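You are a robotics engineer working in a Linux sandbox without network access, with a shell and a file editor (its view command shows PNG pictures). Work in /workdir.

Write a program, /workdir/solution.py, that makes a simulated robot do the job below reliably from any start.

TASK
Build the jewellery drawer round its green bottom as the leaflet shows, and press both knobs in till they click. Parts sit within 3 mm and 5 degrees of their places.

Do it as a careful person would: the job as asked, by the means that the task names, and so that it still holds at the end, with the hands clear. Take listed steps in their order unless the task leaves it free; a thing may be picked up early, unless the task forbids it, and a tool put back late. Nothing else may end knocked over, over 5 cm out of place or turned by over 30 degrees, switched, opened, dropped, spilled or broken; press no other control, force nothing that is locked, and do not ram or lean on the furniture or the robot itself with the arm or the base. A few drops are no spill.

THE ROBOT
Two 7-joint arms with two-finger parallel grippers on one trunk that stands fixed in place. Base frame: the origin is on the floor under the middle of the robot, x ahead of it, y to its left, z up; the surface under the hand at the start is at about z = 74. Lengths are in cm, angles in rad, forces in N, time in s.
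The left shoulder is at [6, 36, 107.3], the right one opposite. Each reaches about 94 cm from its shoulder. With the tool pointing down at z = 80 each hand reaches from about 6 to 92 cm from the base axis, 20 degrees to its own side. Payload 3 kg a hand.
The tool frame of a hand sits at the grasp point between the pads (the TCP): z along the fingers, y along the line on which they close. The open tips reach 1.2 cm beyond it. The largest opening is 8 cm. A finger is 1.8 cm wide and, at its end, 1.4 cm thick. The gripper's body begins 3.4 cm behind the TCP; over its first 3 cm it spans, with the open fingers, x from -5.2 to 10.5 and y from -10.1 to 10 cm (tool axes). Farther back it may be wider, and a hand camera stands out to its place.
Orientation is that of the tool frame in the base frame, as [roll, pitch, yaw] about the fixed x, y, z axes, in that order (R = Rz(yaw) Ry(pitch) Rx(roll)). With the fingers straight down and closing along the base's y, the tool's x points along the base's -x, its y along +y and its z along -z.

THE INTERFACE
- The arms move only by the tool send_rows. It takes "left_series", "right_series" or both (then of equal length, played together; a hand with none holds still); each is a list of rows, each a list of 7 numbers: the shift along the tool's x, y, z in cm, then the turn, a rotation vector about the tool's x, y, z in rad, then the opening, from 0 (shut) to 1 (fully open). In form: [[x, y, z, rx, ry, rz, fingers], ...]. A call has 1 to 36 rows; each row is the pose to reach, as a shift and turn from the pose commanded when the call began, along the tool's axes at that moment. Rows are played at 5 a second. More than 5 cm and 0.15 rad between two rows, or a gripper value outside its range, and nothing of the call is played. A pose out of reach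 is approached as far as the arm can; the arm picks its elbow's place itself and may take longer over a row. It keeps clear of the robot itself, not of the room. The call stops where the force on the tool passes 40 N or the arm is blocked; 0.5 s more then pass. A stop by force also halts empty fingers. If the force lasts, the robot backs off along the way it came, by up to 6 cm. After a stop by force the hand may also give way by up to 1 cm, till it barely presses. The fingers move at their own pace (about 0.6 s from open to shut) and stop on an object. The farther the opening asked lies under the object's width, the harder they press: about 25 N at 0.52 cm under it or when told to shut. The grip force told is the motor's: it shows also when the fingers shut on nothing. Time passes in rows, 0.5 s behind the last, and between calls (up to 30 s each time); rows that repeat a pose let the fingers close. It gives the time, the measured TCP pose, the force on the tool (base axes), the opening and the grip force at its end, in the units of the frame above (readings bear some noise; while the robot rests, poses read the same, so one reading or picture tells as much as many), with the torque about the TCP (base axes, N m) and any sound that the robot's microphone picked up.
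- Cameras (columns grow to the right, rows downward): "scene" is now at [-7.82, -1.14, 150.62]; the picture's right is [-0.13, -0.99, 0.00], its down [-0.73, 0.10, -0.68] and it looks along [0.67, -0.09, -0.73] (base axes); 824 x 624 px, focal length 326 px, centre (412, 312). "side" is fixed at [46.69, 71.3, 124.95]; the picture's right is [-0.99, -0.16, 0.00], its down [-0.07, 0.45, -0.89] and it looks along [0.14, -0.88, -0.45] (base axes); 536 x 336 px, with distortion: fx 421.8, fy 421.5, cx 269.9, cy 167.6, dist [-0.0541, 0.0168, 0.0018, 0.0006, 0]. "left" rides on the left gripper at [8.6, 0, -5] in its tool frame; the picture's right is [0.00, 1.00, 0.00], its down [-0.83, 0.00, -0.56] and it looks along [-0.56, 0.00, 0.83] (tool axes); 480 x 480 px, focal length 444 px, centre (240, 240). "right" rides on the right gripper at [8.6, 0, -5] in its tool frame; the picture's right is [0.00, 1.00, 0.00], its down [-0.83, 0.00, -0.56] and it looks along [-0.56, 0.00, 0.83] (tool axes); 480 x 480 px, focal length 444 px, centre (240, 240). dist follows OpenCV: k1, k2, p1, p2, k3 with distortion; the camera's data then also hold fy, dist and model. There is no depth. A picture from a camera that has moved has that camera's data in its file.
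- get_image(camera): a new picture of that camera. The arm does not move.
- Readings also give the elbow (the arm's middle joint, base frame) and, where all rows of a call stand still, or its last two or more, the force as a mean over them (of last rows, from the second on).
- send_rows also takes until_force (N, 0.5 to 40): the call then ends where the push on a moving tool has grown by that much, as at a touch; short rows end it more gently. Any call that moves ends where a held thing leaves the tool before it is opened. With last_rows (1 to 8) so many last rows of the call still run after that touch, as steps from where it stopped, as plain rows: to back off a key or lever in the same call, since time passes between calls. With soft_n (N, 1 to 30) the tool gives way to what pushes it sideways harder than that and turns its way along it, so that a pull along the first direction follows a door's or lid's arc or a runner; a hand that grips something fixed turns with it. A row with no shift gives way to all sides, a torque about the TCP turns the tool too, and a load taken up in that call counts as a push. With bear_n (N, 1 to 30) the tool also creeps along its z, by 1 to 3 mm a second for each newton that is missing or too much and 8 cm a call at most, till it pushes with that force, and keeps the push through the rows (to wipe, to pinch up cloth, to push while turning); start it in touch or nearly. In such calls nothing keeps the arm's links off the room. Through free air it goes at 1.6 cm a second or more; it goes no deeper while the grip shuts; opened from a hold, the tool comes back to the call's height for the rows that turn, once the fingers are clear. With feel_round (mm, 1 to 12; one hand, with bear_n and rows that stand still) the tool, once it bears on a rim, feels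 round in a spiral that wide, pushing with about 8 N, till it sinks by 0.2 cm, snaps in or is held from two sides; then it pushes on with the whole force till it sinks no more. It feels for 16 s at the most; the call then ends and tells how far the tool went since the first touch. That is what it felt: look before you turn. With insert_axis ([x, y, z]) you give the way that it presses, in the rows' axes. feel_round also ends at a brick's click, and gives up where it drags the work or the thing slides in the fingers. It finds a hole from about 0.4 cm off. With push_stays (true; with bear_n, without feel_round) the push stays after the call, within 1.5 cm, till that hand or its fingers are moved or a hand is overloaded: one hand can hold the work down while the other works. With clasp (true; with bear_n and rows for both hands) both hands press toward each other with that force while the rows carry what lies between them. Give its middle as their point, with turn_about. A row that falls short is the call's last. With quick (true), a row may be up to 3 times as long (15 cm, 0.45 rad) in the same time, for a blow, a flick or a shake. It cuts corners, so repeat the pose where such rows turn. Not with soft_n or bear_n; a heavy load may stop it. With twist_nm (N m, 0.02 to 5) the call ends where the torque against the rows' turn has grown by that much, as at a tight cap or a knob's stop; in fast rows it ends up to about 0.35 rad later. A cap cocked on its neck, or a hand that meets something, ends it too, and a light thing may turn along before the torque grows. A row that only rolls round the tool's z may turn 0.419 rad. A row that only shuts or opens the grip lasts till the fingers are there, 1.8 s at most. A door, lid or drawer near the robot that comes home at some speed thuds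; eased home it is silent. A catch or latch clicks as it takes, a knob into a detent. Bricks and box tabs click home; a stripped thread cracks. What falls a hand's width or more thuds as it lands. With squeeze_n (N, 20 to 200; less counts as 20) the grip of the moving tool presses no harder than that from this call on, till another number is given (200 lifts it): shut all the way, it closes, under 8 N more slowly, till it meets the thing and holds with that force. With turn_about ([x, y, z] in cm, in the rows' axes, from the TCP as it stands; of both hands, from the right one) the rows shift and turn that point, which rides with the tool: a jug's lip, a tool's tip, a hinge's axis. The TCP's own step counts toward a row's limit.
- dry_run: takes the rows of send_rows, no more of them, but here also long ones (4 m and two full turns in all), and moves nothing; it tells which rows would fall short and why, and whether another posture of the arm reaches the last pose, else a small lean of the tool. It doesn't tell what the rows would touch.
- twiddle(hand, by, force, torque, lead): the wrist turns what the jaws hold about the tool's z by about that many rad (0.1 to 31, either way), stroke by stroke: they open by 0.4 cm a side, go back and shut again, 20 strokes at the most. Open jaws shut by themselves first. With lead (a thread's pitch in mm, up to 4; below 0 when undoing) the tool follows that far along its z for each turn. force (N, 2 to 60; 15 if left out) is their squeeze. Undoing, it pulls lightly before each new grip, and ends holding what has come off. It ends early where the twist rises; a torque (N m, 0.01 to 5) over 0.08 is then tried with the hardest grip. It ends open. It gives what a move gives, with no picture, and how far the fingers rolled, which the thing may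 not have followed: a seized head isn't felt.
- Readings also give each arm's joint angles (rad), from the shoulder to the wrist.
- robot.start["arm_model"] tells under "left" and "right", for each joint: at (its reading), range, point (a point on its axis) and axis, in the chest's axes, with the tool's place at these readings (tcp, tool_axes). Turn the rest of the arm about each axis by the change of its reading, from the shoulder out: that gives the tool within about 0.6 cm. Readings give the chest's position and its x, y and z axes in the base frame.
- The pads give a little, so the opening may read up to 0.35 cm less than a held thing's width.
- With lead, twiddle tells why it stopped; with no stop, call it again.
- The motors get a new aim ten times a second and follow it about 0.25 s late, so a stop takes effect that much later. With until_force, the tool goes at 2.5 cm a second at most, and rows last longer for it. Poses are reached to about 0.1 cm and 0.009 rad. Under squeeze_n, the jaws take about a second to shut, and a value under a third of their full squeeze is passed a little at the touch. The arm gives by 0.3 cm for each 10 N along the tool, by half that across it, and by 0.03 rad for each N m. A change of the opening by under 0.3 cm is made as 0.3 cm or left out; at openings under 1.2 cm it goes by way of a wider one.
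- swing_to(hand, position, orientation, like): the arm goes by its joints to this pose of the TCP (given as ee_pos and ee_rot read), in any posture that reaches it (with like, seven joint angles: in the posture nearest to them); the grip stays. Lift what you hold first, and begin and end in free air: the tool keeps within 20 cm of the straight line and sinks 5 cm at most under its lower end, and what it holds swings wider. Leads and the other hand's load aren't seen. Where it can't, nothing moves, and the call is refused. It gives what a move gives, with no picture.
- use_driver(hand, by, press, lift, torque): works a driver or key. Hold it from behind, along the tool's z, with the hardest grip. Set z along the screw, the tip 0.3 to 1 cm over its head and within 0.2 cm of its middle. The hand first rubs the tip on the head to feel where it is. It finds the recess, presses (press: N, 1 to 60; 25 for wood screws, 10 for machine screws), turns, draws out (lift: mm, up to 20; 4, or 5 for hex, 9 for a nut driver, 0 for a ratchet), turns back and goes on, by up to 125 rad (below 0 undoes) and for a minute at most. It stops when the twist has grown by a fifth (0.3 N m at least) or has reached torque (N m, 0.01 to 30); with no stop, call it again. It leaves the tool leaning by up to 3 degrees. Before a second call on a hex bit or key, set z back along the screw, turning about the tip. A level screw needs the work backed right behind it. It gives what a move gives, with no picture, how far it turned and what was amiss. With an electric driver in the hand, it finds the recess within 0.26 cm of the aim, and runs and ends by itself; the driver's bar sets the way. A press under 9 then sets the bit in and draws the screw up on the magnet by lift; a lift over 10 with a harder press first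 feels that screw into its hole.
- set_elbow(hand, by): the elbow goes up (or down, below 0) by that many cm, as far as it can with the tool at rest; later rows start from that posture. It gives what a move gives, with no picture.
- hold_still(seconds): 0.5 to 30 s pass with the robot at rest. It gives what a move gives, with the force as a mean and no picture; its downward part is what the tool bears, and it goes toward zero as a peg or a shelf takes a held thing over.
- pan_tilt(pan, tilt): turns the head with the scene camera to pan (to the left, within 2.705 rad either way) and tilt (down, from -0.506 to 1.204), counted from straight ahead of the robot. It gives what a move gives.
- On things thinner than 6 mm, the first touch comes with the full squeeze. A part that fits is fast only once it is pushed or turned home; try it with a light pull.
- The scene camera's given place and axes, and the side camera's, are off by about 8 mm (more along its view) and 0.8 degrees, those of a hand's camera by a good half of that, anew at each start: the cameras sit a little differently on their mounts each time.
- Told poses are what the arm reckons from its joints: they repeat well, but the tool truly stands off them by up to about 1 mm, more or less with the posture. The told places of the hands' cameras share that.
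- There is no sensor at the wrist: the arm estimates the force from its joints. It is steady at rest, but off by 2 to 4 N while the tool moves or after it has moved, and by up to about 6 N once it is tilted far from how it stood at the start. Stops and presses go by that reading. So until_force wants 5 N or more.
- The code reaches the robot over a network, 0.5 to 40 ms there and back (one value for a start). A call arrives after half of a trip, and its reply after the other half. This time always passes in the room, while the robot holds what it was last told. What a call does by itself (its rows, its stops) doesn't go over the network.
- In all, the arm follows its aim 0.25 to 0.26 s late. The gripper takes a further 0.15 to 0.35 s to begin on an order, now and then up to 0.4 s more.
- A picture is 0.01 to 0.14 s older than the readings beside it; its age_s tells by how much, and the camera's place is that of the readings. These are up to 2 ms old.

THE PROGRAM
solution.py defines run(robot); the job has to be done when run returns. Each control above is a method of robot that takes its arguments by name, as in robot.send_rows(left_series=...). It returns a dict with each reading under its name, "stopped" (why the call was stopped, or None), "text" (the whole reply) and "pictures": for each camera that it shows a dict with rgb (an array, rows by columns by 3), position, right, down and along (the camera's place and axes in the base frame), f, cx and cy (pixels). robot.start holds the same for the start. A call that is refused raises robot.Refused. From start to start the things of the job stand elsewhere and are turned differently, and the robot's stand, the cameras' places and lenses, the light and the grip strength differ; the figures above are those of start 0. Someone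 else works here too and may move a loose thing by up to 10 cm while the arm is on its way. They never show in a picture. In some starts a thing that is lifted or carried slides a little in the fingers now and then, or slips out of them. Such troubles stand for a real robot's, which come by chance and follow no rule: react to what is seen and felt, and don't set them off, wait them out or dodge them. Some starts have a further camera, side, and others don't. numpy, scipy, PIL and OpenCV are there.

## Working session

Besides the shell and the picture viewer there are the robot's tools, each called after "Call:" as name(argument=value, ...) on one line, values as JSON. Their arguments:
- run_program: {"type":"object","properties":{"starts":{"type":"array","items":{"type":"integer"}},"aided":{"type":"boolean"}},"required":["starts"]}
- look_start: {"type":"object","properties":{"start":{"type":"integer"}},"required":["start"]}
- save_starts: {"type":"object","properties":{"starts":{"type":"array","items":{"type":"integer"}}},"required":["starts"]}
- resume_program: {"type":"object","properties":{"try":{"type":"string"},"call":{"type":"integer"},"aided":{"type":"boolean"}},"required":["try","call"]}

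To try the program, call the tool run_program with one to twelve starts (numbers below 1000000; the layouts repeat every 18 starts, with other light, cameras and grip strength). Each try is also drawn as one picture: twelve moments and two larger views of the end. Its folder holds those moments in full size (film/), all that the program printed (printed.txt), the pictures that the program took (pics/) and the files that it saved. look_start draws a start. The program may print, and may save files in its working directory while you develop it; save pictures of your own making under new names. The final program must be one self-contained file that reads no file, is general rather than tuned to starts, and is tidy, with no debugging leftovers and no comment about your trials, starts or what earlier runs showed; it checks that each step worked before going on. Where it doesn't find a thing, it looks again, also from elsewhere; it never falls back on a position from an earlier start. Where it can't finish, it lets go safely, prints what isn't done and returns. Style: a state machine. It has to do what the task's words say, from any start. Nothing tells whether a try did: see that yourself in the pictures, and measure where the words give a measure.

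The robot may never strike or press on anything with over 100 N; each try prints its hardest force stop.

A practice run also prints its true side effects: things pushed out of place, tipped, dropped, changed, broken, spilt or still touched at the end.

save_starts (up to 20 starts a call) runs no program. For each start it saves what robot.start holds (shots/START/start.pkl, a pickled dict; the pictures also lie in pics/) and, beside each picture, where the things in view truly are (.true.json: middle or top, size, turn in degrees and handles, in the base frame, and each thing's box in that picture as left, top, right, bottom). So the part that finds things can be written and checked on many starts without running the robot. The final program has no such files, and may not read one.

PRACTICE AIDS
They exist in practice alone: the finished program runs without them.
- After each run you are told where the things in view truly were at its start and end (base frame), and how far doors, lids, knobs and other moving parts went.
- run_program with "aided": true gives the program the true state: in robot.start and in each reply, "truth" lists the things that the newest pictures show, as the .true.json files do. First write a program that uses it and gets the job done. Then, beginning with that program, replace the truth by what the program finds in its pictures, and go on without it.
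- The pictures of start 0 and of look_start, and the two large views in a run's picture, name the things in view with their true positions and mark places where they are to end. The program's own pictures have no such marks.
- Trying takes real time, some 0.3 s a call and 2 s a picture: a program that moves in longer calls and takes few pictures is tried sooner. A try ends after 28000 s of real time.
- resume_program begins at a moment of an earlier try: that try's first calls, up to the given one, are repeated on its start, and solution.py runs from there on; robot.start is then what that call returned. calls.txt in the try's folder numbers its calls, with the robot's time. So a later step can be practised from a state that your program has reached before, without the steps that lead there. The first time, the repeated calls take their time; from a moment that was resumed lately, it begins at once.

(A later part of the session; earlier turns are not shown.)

View /workdir/tmp/lay0.png

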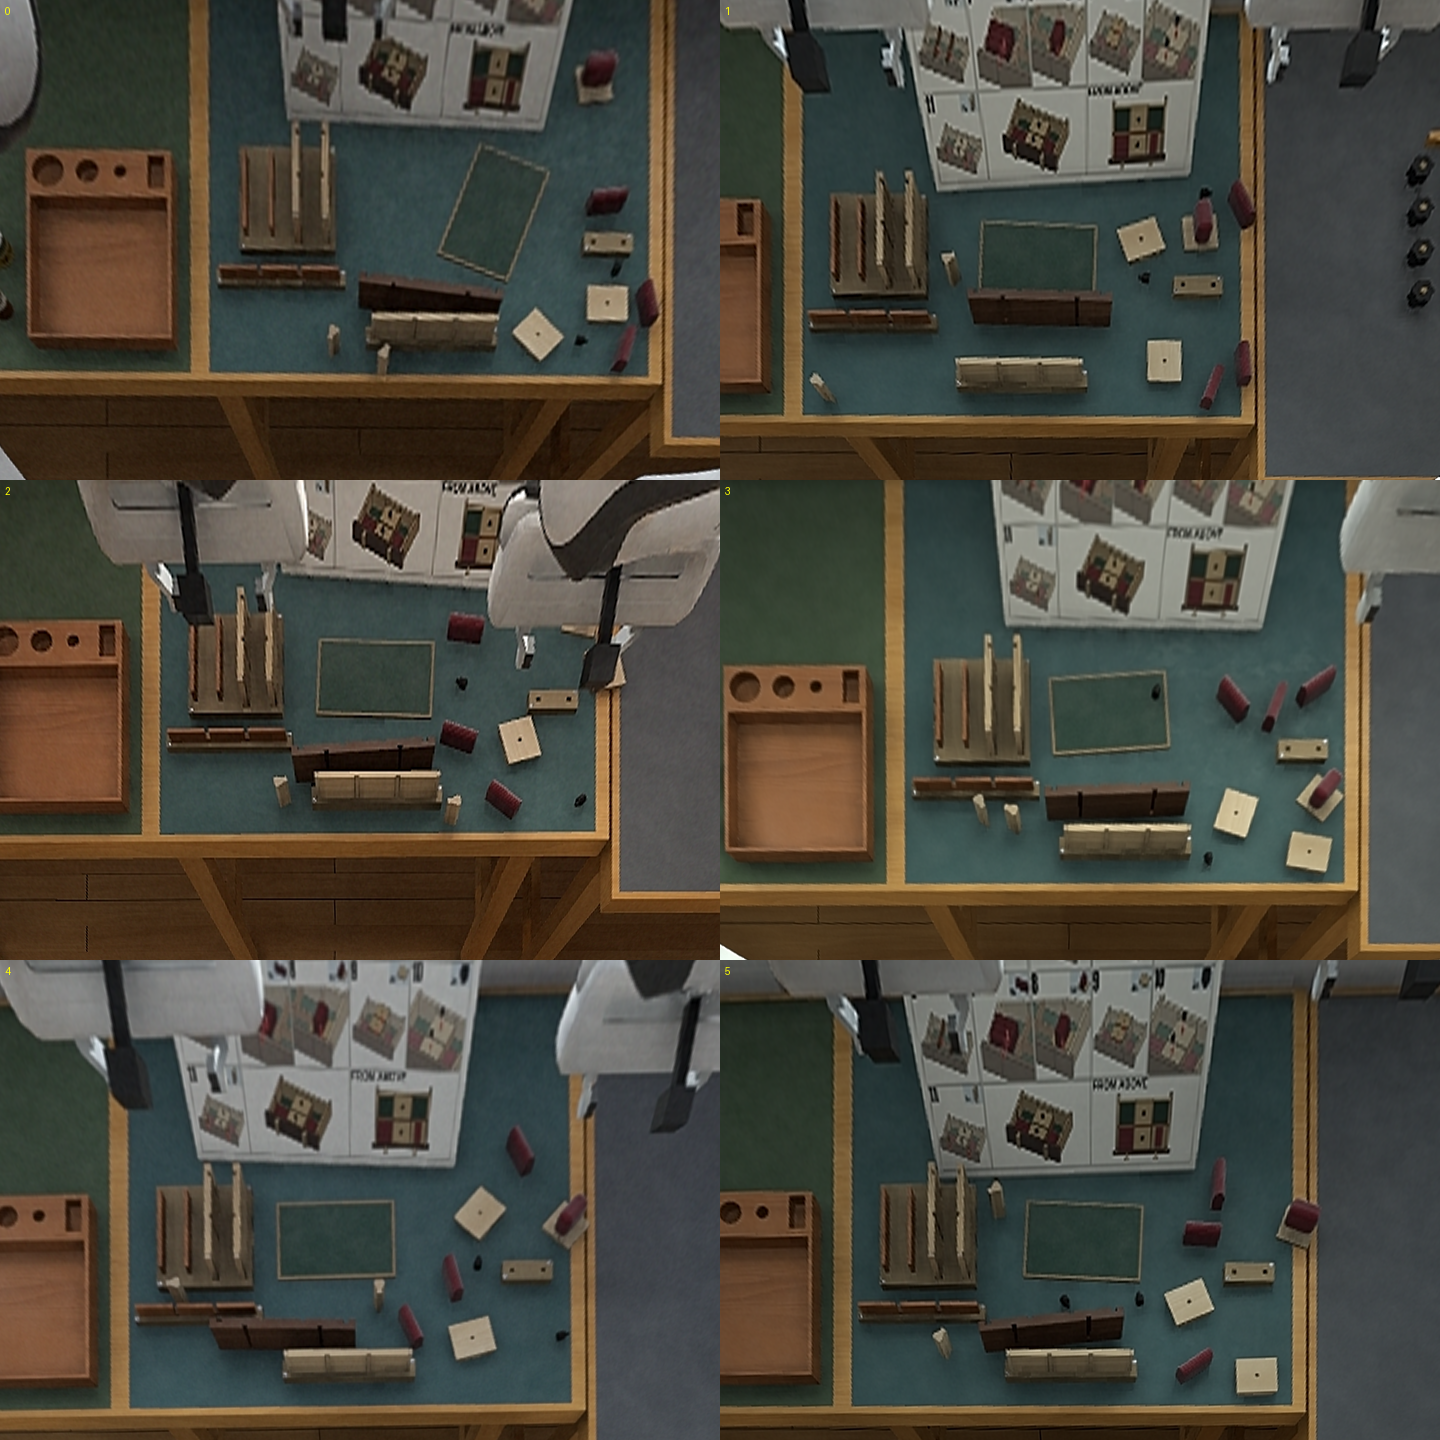

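View /workdir/tmp/lay1.png

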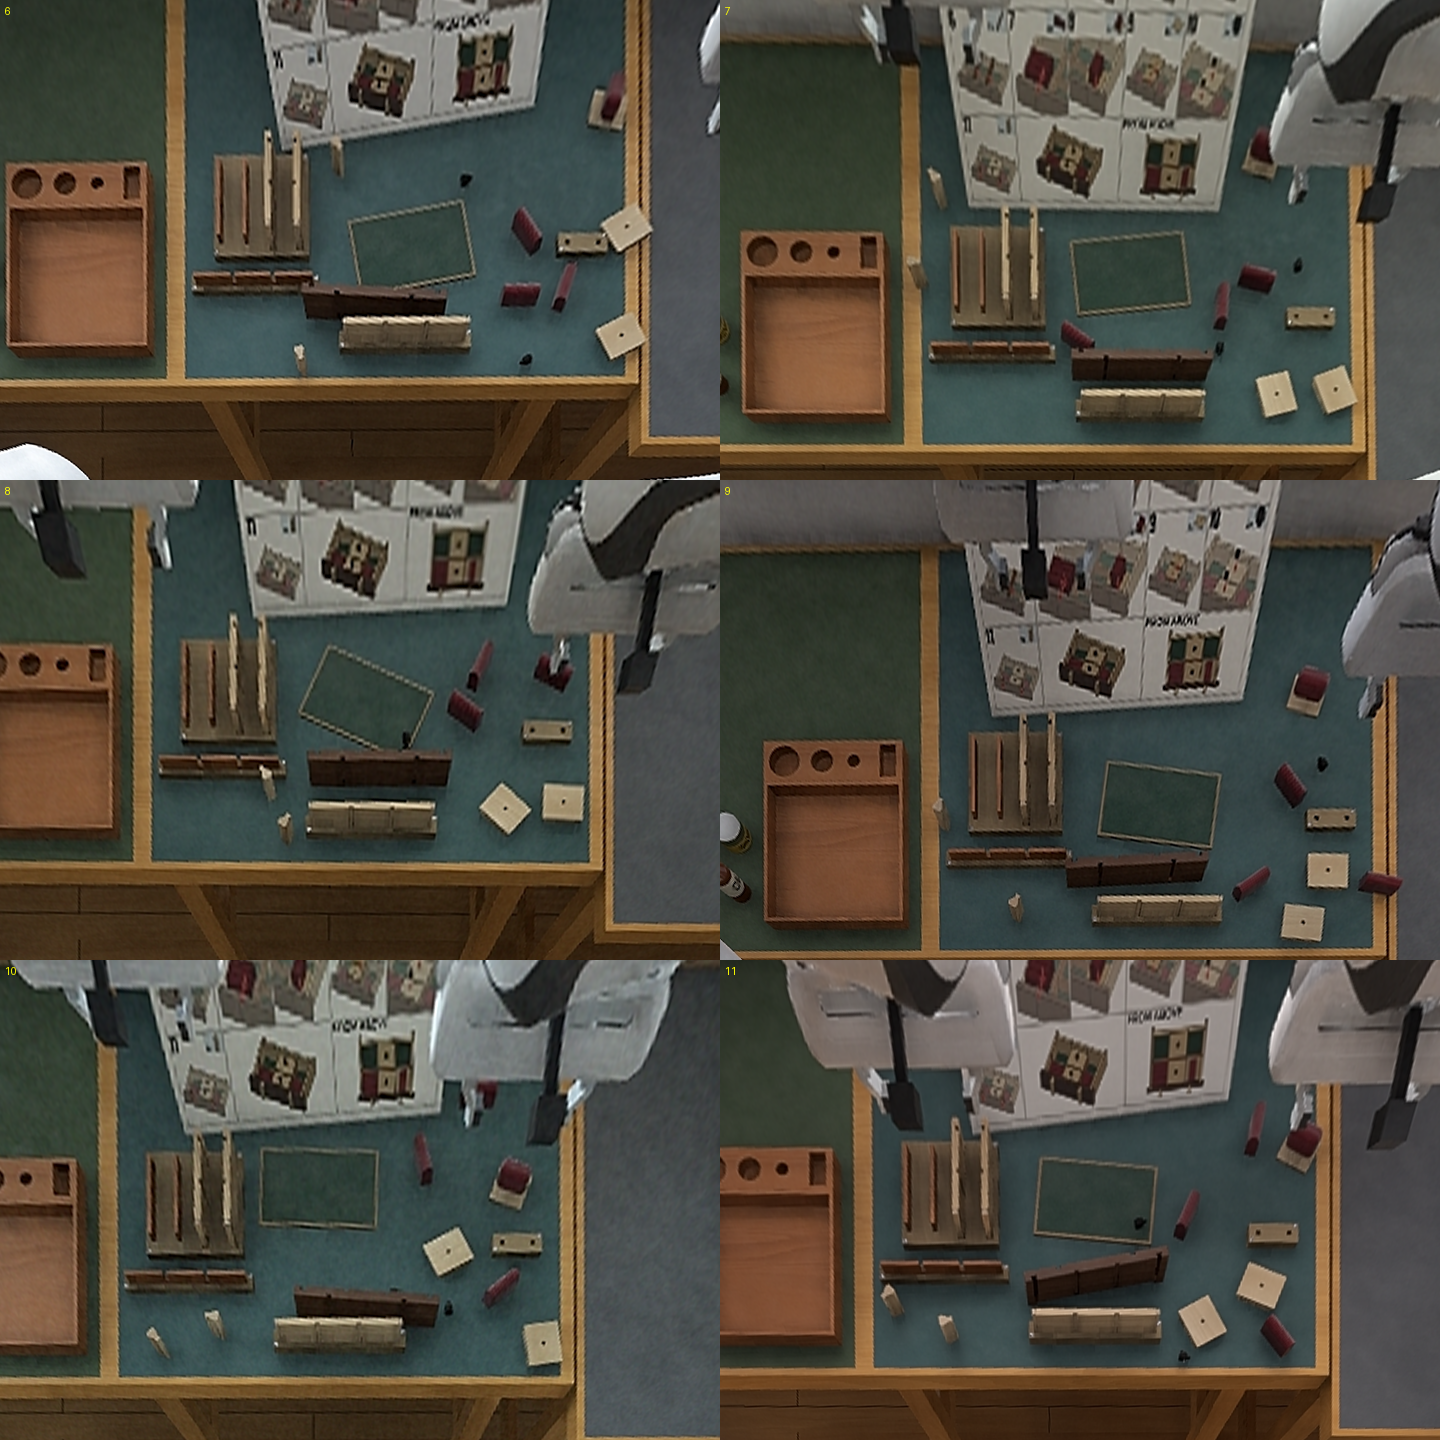

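View /workdir/tmp/lay2.png

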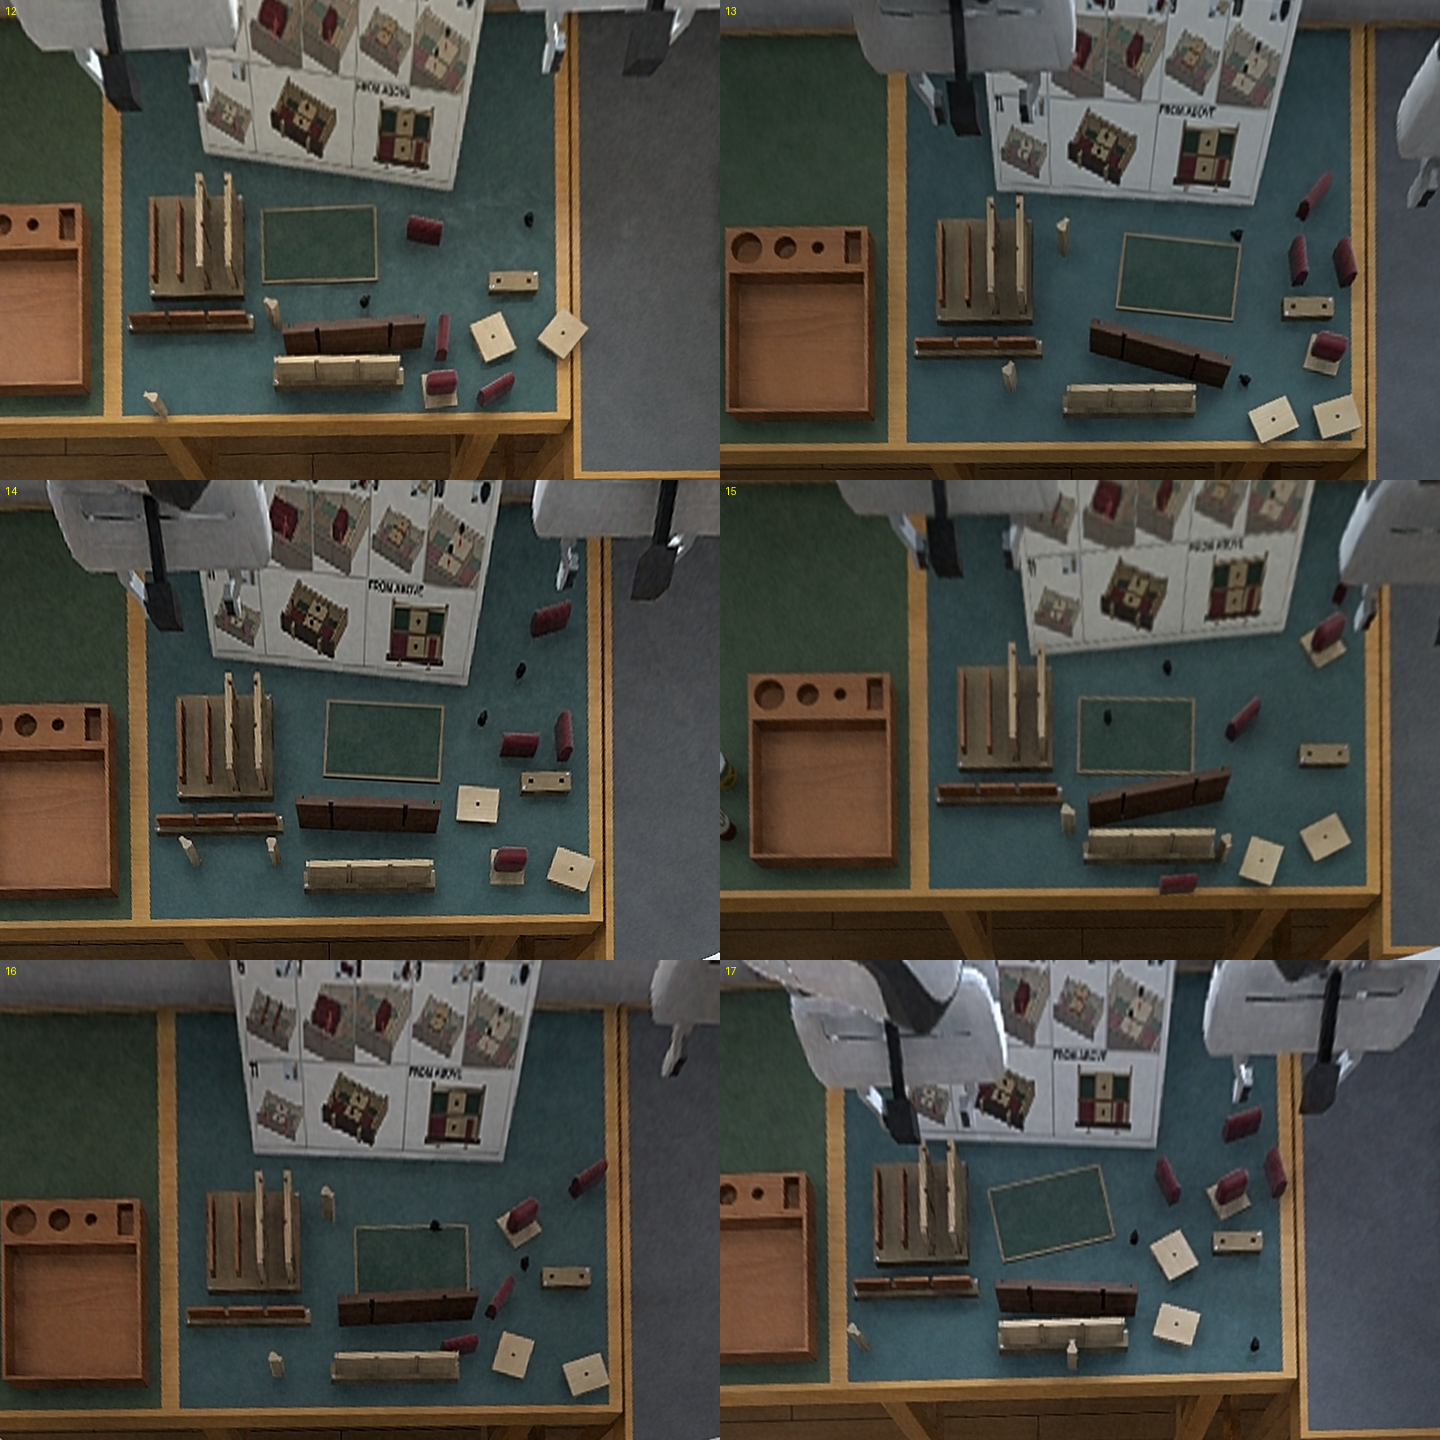

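```bash
mkdir -p /workdir/dev; cd /workdir; cat > dev/base0.py <<'EOF'
import numpy as np, cv2, pickle, time
from scipy.spatial.transform import Rotation as Rot
DOWN=np.array([[-1.,0,0],[0,1,0],[0,0,-1]])
CAM_P=np.array([8.6,0,-5.])
a=np.arctan2(.5625,.8268)
CAM_R=np.array([[0,1,0],[-np.cos(a),0,-np.sin(a)],[-np.sin(a),0,np.cos(a)]]).T
def Rz(a): return Rot.from_euler('z',a).as_matrix()
def Ry(a): return Rot.from_euler('y',a).as_matrix()
def Rx(a): return Rot.from_euler('x',a).as_matrix()
class Arm:
    def __init__(s,robot,name):
        s.r=robot;s.n=name;s.last=robot.start;s.sync();s.g=robot.start[name+'_finger_gap']/8
    def meas(s):
        return np.array(s.last[s.n+'_ee_pos'],float),Rot.from_euler('xyz',s.last[s.n+'_ee_rot']).as_matrix()
    def sync(s): s.p,s.R=s.meas()
    def go(s,p,R=None,g=None,step=4.,rstep=.13,hold=0,**kw):
        p=np.array(p,float);R=s.R if R is None else R
        if g is not None: s.g=g
        while True:
            d=s.R.T@(p-s.p);w=Rot.from_matrix(s.R.T@R).as_rotvec()
            n=max(1,int(np.ceil(np.linalg.norm(d)/step)),int(np.ceil(np.linalg.norm(w)/rstep)))
            m=min(n,36-hold)
            rows=[[*(d*k/n),*(w*k/n),s.g] for k in range(1,m+1)]
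            rows+=[rows[-1]]*hold
            s.last=s.r.send_rows(**{s.n+'_series':[[float(v) for v in r] for r in rows]},**kw)
            if s.last['stopped']:
                print('STOP',s.last['stopped']);s.sync();return s.last
            s.p=s.p+s.R@(d*m/n);s.R=s.R@Rot.from_rotvec(w*m/n).as_matrix()
            if m==n:
                e=np.linalg.norm(s.meas()[0]-s.p)
                if e>.3: print('short by',e)
                return s.last
    def campose(s,target,dist,yaw=0.,tilt=0.):
        al=Rz(yaw)@np.array([np.sin(tilt),0,-np.cos(tilt)]);ri=Rz(yaw)@np.array([0,1.,0]);do=np.cross(al,ri)
        R=np.array([ri,do,al]).T@CAM_R.T
        return np.array(target)-dist*al-R@CAM_P,R
    def snap(s,name):
        r=s.r.get_image(camera=s.n);p=r['pictures'][s.n]
        p['tool']=s.meas();p['truth']=r.get('truth')
        pickle.dump(p,open(name+'.pkl','wb'));cv2.imwrite(name+'.png',p['rgb'][...,::-1]);return p
EOF
cat > dev/ex1.py <<'EOF'
def run(robot):
    L=Arm(robot,'left');R=Arm(robot,'right')
    r=L.go([55,35,105]);print(r['text']);print(list(r),list(r['pictures']))
    r=R.go([55,-35,110])
    r=robot.get_image(camera='scene');print(r['text']);print(list(r),list(r['pictures']))
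    p,Q=R.campose([95,-9,86],45,0,.9);print(p);R.go(p,Q);R.snap('leaf_all')
    k=0
    for (x,z) in [(100,93),(95,86),(90,79)]:
        for y in [6,-2,-10,-17,-24]:
            p,Q=R.campose([x,y,z],19,0,.9);R.go(p,Q);R.snap('leaf%02d'%k);k+=1
        p,Q=R.campose([x-3,0,z],25,0,.9);R.go(p,Q)
    print(R.last['text'])
EOF
cat dev/base0.py dev/ex1.py > solution.py
python3 - <<'EOF'
import pickle,numpy as np,cv2
d=pickle.load(open('/workdir/shots/3/start.pkl','rb'))
cv2.imwrite('/workdir/tmp/a.png',np.hstack([cv2.resize(d['pictures']['side']['rgb'],None,fx=1.857,fy=624/336),d['pictures']['scene']['rgb']])[...,::-1])
for c in ('side','scene'): print({a:b for a,b in d['pictures'][c].items() if a!='rgb'})
EOF
```

```text
{'position': array([ 32.03,  70.42, 115.71]), 'right': array([-0.9535, -0.3013,  0.    ]), 'down': array([-0.116 ,  0.367 , -0.9229]), 'along': array([ 0.278 , -0.8801, -0.3849]), 'f': 424.6, 'cx': 269.9, 'cy': 167.6, 'fy': 424.3, 'dist': array([-0.0541,  0.0168,  0.0018,  0.0006,  0.    ]), 'model': 'radial', 'age_s': 0.035}
{'position': array([ -7.81,  -0.76, 150.56]), 'right': array([-0.088 , -0.9961,  0.    ]), 'down': array([-0.7356,  0.0649, -0.6743]), 'along': array([ 0.6717, -0.0593, -0.7384]), 'f': 401.4, 'cx': 412.0, 'cy': 312.0, 'age_s': 0.038}
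```

View /workdir/tmp/a.png

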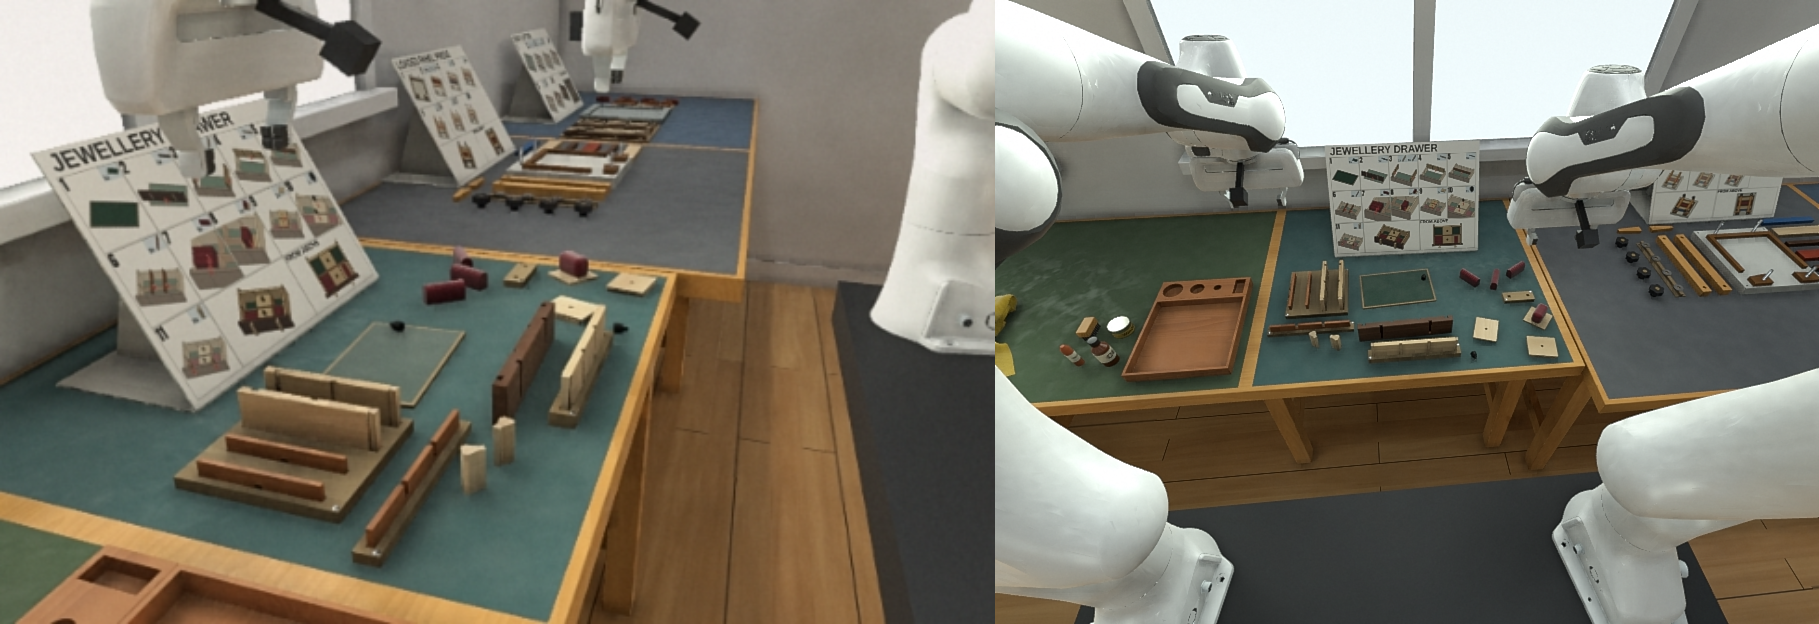

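```bash
cd /workdir; python3 - <<'EOF'
import pickle,numpy as np,cv2
d=pickle.load(open('/workdir/shots/3/start.pkl','rb'))['pictures']
def ray(p,u,v):
    r=p['along']+(u-p['cx'])/p['f']*p['right']+(v-p['cy'])/p['f']*p['down'];return p['position'],r/np.linalg.norm(r)
def tri(rs):
    A=sum(np.eye(3)-np.outer(r,r) for o,r in rs);b=sum((np.eye(3)-np.outer(r,r))@o for o,r in rs);return np.linalg.solve(A,b)
for a,b in [((30,152),(1325,146)),((192,410),(1333,256)),((378,277),(1478,250))]:
    print(tri([ray(d['side'],a[0]/1.857,a[1]/1.857),ray(d['scene'],b[0]-995,b[1])]))
EOF
```

```text
[ 98.36977924  11.70785832 101.01053703]
[83.70676555 12.60954621 75.54760253]
[ 83.23671099 -29.85846027  75.18738598]
```

```bash
cd /workdir; cat > dev/ex1.py <<'EOF'
def run(robot):
    L=Arm(robot,'left');R=Arm(robot,'right')
    r=L.go([45,45,110]);print(r['text']);print(list(r),list(r['pictures']))
    r=R.go([55,-35,110])
    r=robot.get_image(camera='scene');print(r['text']);print(list(r),list(r['pictures']))
    p,Q=R.campose([91,-9,88],48,0,1.0);print(p);R.go(p,Q);R.snap('leaf_all')
    k=0
    for t,ys in [(.75,[8,0,-8.5,-17,-25]),(.47,[-25,-17,-8.5,0,8]),(.18,[8,-4,-21])]:
        for y in ys:
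            p,Q=R.campose([83.5+14.8*t,y,74.5+26*t],15,0,.95);R.go(p,Q);R.snap('leaf%02d'%k);k+=1
    print(R.last['text'])
    R.go([60,-21,105],DOWN)
EOF
cat dev/base0.py dev/ex1.py > solution.py
```

```text
(no output)
```

Call:
run_program(starts=[3], aided=true)

```text
start 3: the program ran to its end; ended at 28 s after 32 calls; force stops 0; side effects: none; picture: runs/003_start3/film.png
truly, at the start (base frame, cm): lined drawer bottom middle [68.6, -4.4, 74.2], turned -86.0 degrees; drawer face middle [52.5, -5.4, 76.5], turned -88.0 degrees; drawer end middle [46.2, -7.0, 76.8], turned -90.0 degrees; drawer side middle [68.3, 14.5, 76.8], turned -90.0 degrees; short divider middle [68.3, 23.0, 75.6], turned -90.0 degrees; drawer side middle [68.3, 10.0, 76.8], turned -90.0 degrees; short divider middle [68.3, 18.8, 75.6], turned -90.0 degrees; long divider middle [55.8, 17.5, 75.6], turned -90.0 degrees; ring roll middle [69.8, -24.5, 75.4], turned 39.0 degrees; ring roll middle [71.9, -37.9, 75.4], turned -56.0 degrees; ring roll middle [68.5, -31.2, 75.4], turned -21.0 degrees; watch pillow middle [54.7, -39.1, 75.8], turned 51.0 degrees; small cover middle [51.9, -25.2, 74.5], turned -18.0 degrees; drawer pull middle [51.2, 16.1, 76.1], turned 120.0 degrees; small cover middle [45.5, -37.1, 74.5], turned -100.0 degrees; drawer pull middle [50.0, 11.2, 76.1], turned -20.0 degrees
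truly, at the end (base frame, cm): lined drawer bottom middle [68.6, -4.4, 74.2], turned -86.0 degrees; drawer face middle [52.5, -5.4, 76.5], turned -88.0 degrees; drawer end middle [46.2, -7.0, 76.8], turned -90.0 degrees; drawer side middle [68.3, 14.5, 76.8], turned -90.0 degrees; short divider middle [68.3, 23.0, 75.6], turned -90.0 degrees; drawer side middle [68.3, 10.0, 76.8], turned -90.0 degrees; short divider middle [68.3, 18.8, 75.6], turned -90.0 degrees; long divider middle [55.8, 17.5, 75.6], turned -90.0 degrees; ring roll middle [69.8, -24.5, 75.4], turned 39.0 degrees; ring roll middle [71.9, -37.9, 75.4], turned -56.0 degrees; ring roll middle [68.5, -31.2, 75.4], turned -21.0 degrees; watch pillow middle [54.7, -39.1, 75.8], turned 51.0 degrees; small cover middle [51.9, -25.2, 74.5], turned -18.0 degrees; drawer pull middle [51.2, 16.1, 76.1], turned 120.0 degrees; small cover middle [45.5, -37.1, 74.5], turned -100.0 degrees; drawer pull middle [50.0, 11.2, 76.1], turned -20.0 degrees

left_ft_force: [0.5, -1.4, -2.7]
left_wrist_torque: [0.13, -0.06, -0.05]
left_finger_gap: 7.99
left_finger_force: 0.1
left_joint angles: [-0.079, -0.475, -0.133, 2.471, -0.066, 1.143, -0.169]
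left_elbow: [-1.18, 36.51, 139.1]
right_ee_pos: [49.61, -33.89, 103.96]
right_ee_rot: [3.141, -0.002, -3.14]
right_ft_force: [0.0, -1.9, 0.4]
right_wrist_torque: [0.21, 0.12, 0.12]
right_finger_gap: 7.99
right_finger_force: 0.1
right_joint angles: [0.038, -0.295, 0.01, 2.477, 0.003, 0.962, 0.044]
right_elbow: [4.71, -36.0, 139.9]
left joints allow a turn about the tool's z of: [4.363, -3.316]
chest position: [-0.02, 0.01, 107.31]
chest axes: [[1.0, 0.0001, -0.0001], [-0.0001, 1.0, 0.0], [0.0001, 0.0, 1.0]]
head pan, tilt: [-0.089, 0.831]
['stopped', 'text', 'clock', 'left_ee_pos', 'left_ee_rot', 'left_ft_force', 'left_wrist_torque', 'left_finger_gap', 'left_finger_force', 'left_joint angles', 'left_elbow', 'right_ee_pos', 'right_ee_rot', 'right_ft_force', 'right_wrist_torque', 'right_finger_gap', 'right_finger_force', 'right_joint angles', 'right_elbow', "left joints allow a turn about the tool's z of", 'chest position', 'chest axes', 'head pan, tilt', 'truth', 'pictures'] []
taken
['stopped', 'text', 'taken', 'truth', 'pictures'] ['scene']
[ 60.48083601  -9.         112.70381677]
short by 11.855401424815732
short by 11.684938114003504
short by 11.739876759735392
short by 11.79688352619119
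short by 11.817880025640779
short by 11.676222155900861
short by 11.735916124041625
short by 11.659218332749349
short by 11.674072182585244
short by 11.692843337010736
short by 11.562961120399413
short by 11.567473561089182
short by 11.589342099405886
clock: 25.6
left_ee_pos: [45.14, 44.99, 110.0]
left_ee_rot: [3.142, 0.0, 3.142]
left_ft_force: [2.2, -1.9, -0.8]
left_wrist_torque: [0.12, 0.19, -0.03]
left_finger_gap: 7.99
left_finger_force: 0.0
left_joint angles: [-0.079, -0.475, -0.133, 2.471, -0.066, 1.143, -0.169]
left_elbow: [-1.2, 36.49, 139.08]
right_ee_pos: [74.08, -26.32, 89.69]
right_ee_rot: [3.142, 0.37, -3.138]
right_ft_force: [0.6, 0.2, 1.4]
right_wrist_torque: [-0.03, 0.11, 0.05]
right_finger_gap: 7.99
right_finger_force: 0.0
right_joint angles: [-0.04, 0.525, 0.175, 1.941, -0.374, 0.333, 0.422]
right_elbow: [28.91, -35.48, 130.62]
right joints allow a turn about the tool's z of: [2.618, -4.538]
chest position: [-0.04, 0.02, 107.31]
chest axes: [[1.0, 0.0, 0.0001], [0.0, 1.0, -0.0001], [-0.0001, 0.0001, 1.0]]
head pan, tilt: [-0.089, 0.831]
short by 11.699752134126596
```

```bash
cd /workdir; ls runs/003_start3 runs/003_start3/*/; cat runs/003_start3/calls.txt | cut -c1-250 | head -20; head -30 runs/003_start3/printed.txt
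```

```text
runs/003_start3:
calls.txt
film
film.png
leaf00.pkl
leaf00.png
leaf01.pkl
leaf01.png
leaf02.pkl
leaf02.png
leaf03.pkl
leaf03.png
leaf04.pkl
leaf04.png
leaf05.pkl
leaf05.png
leaf06.pkl
leaf06.png
leaf07.pkl
leaf07.png
leaf08.pkl
leaf08.png
leaf09.pkl
leaf09.png
leaf10.pkl
leaf10.png
leaf11.pkl
leaf11.png
leaf12.pkl
leaf12.png
leaf_all.pkl
leaf_all.png
pics
printed.txt
solution.py

runs/003_start3/film/:
00_0s.png
01_4s.png
02_4s.png
03_10s.png
04_10s.png
05_15s.png
06_15s.png
07_21s.png
08_21s.png
09_28s.png
10_28s.png
11_28s.png

runs/003_start3/pics/:
000_left.json
000_left.png
000_right.json
000_right.png
000_scene.json
000_scene.png
000_side.json
000_side.png
003_scene.json
003_scene.png
005_right.json
005_right.png
008_right.json
008_right.png
010_right.json
010_right.png
012_right.json
012_right.png
015_right.json
015_right.png
017_right.json
017_right.png
019_right.json
019_right.png
021_right.json
021_right.png
023_right.json
023_right.png
026_right.json
026_right.png
028_right.json
028_right.png
030_right.json
030_right.png
032_right.json
032_right.png
034_right.json
034_right.png
1 2.9 s send_rows
2 4.0 s send_rows
3 4.0 s get_image
4 6.7 s send_rows
5 6.7 s get_image
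6 10.3 s send_rows
7 10.3 s get_image
8 12.3 s send_rows
9 12.3 s get_image
10 13.5 s send_rows
11 13.6 s get_image
12 15.4 s send_rows
13 15.4 s get_image
14 16.5 s send_rows
15 16.5 s get_image
16 17.6 s send_rows
17 17.6 s get_image
18 18.6 s send_rows
19 18.6 s get_image
20 19.7 s send_rows
clock: 2.9
left_ee_pos: [45.15, 44.99, 109.97]
left_ee_rot: [3.142, 0.0, 3.142]
left_ft_force: [0.5, -1.4, -2.7]
left_wrist_torque: [0.13, -0.06, -0.05]
left_finger_gap: 7.99
left_finger_force: 0.1
left_joint angles: [-0.079, -0.475, -0.133, 2.471, -0.066, 1.143, -0.169]
left_elbow: [-1.18, 36.51, 139.1]
right_ee_pos: [49.61, -33.89, 103.96]
right_ee_rot: [3.141, -0.002, -3.14]
right_ft_force: [0.0, -1.9, 0.4]
right_wrist_torque: [0.21, 0.12, 0.12]
right_finger_gap: 7.99
right_finger_force: 0.1
right_joint angles: [0.038, -0.295, 0.01, 2.477, 0.003, 0.962, 0.044]
right_elbow: [4.71, -36.0, 139.9]
left joints allow a turn about the tool's z of: [4.363, -3.316]
chest position: [-0.02, 0.01, 107.31]
chest axes: [[1.0, 0.0001, -0.0001], [-0.0001, 1.0, 0.0], [0.0001, 0.0, 1.0]]
head pan, tilt: [-0.089, 0.831]
['stopped', 'text', 'clock', 'left_ee_pos', 'left_ee_rot', 'left_ft_force', 'left_wrist_torque', 'left_finger_gap', 'left_finger_force', 'left_joint angles', 'left_elbow', 'right_ee_pos', 'right_ee_rot', 'right_ft_force', 'right_wrist_torque', 'right_finger_gap', 'right_finger_force', 'right_joint angles', 'right_elbow', "left joints allow a turn about the tool's z of", 'chest position', 'chest axes', 'head pan, tilt', 'truth', 'pictures'] []
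taken
['stopped', 'text', 'taken', 'truth', 'pictures'] ['scene']
[ 60.48083601  -9.         112.70381677]
short by 11.855401424815732
short by 11.684938114003504
short by 11.739876759735392
short by 11.79688352619119
short by 11.817880025640779
```

View /workdir/runs/003_start3/film.png

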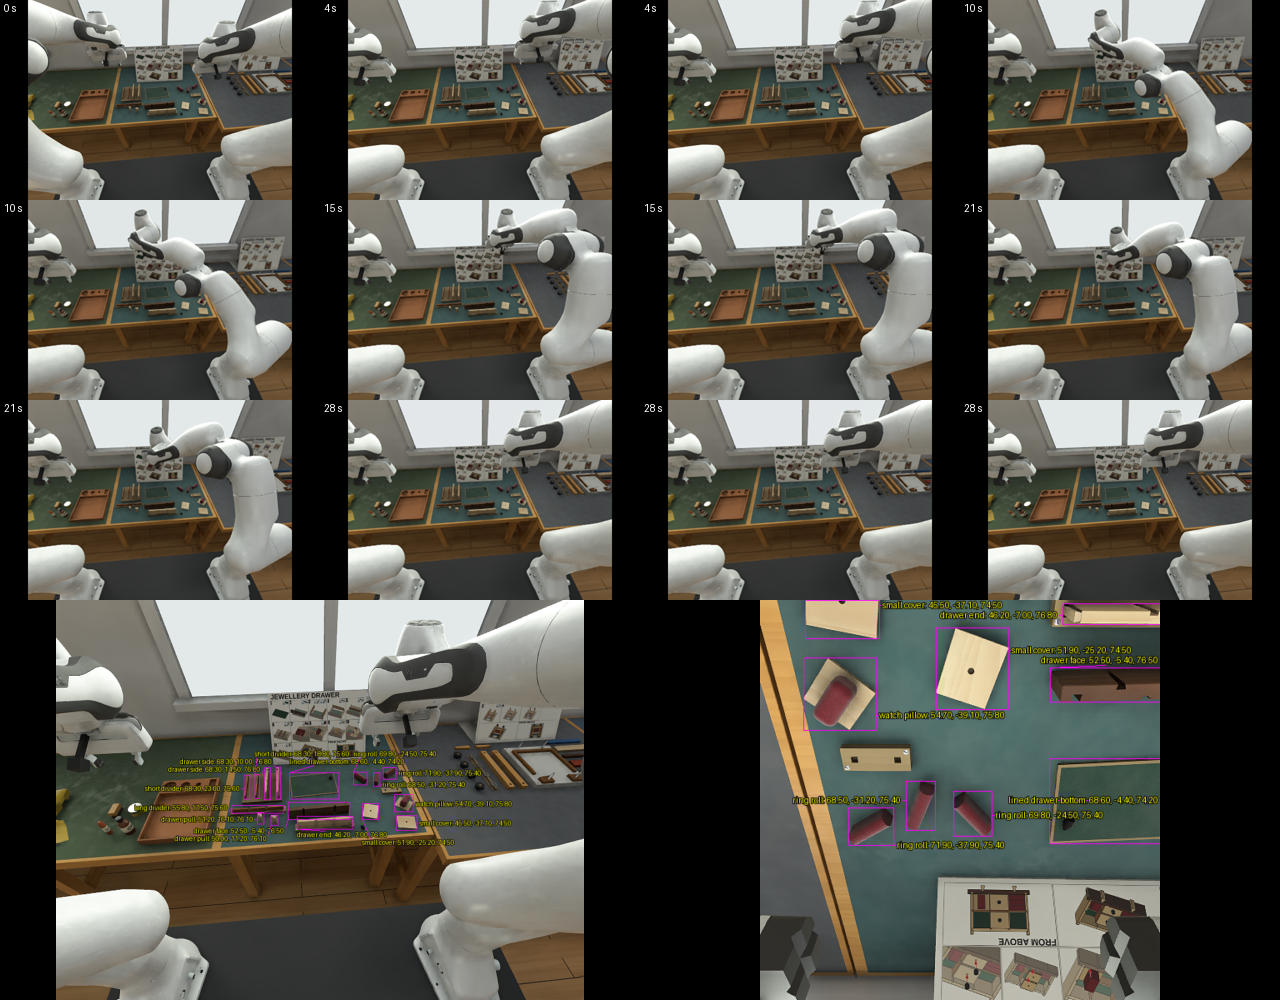

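```bash
cd /workdir; cat > dev/mont.py <<'EOF'
import sys,cv2,numpy as np
def mont(files,out,cols=3,scale=1.0,flip=False,label=True):
    ims=[]
    for f in files:
        im=cv2.imread(f) if isinstance(f,str) else f
        if flip: im=im[::-1,::-1]
        im=cv2.resize(im,None,fx=scale,fy=scale,interpolation=cv2.INTER_CUBIC if scale>1 else cv2.INTER_AREA)
        if label and isinstance(f,str): cv2.putText(im,f.split('/')[-1][:-4],(4,14),0,.5,(0,255,255),1)
        ims.append(im)
    h=max(i.shape[0] for i in ims);w=max(i.shape[1] for i in ims)
    rows=(len(ims)+cols-1)//cols
    W=np.zeros((rows*h,min(cols,len(ims))*w,3),np.uint8)
    for k,i in enumerate(ims): W[k//cols*h:k//cols*h+i.shape[0],k%cols*w:k%cols*w+i.shape[1]]=i
    cv2.imwrite(out,W)
if __name__=='__main__':
    mont(sys.argv[5:],sys.argv[1],int(sys.argv[2]),float(sys.argv[3]),sys.argv[4]=='f')
EOF
python3 dev/mont.py tmp/a.png 3 1.3 f runs/003_start3/leaf{_all,01,02,04,06,08}.png
```

```text
(no output)
```

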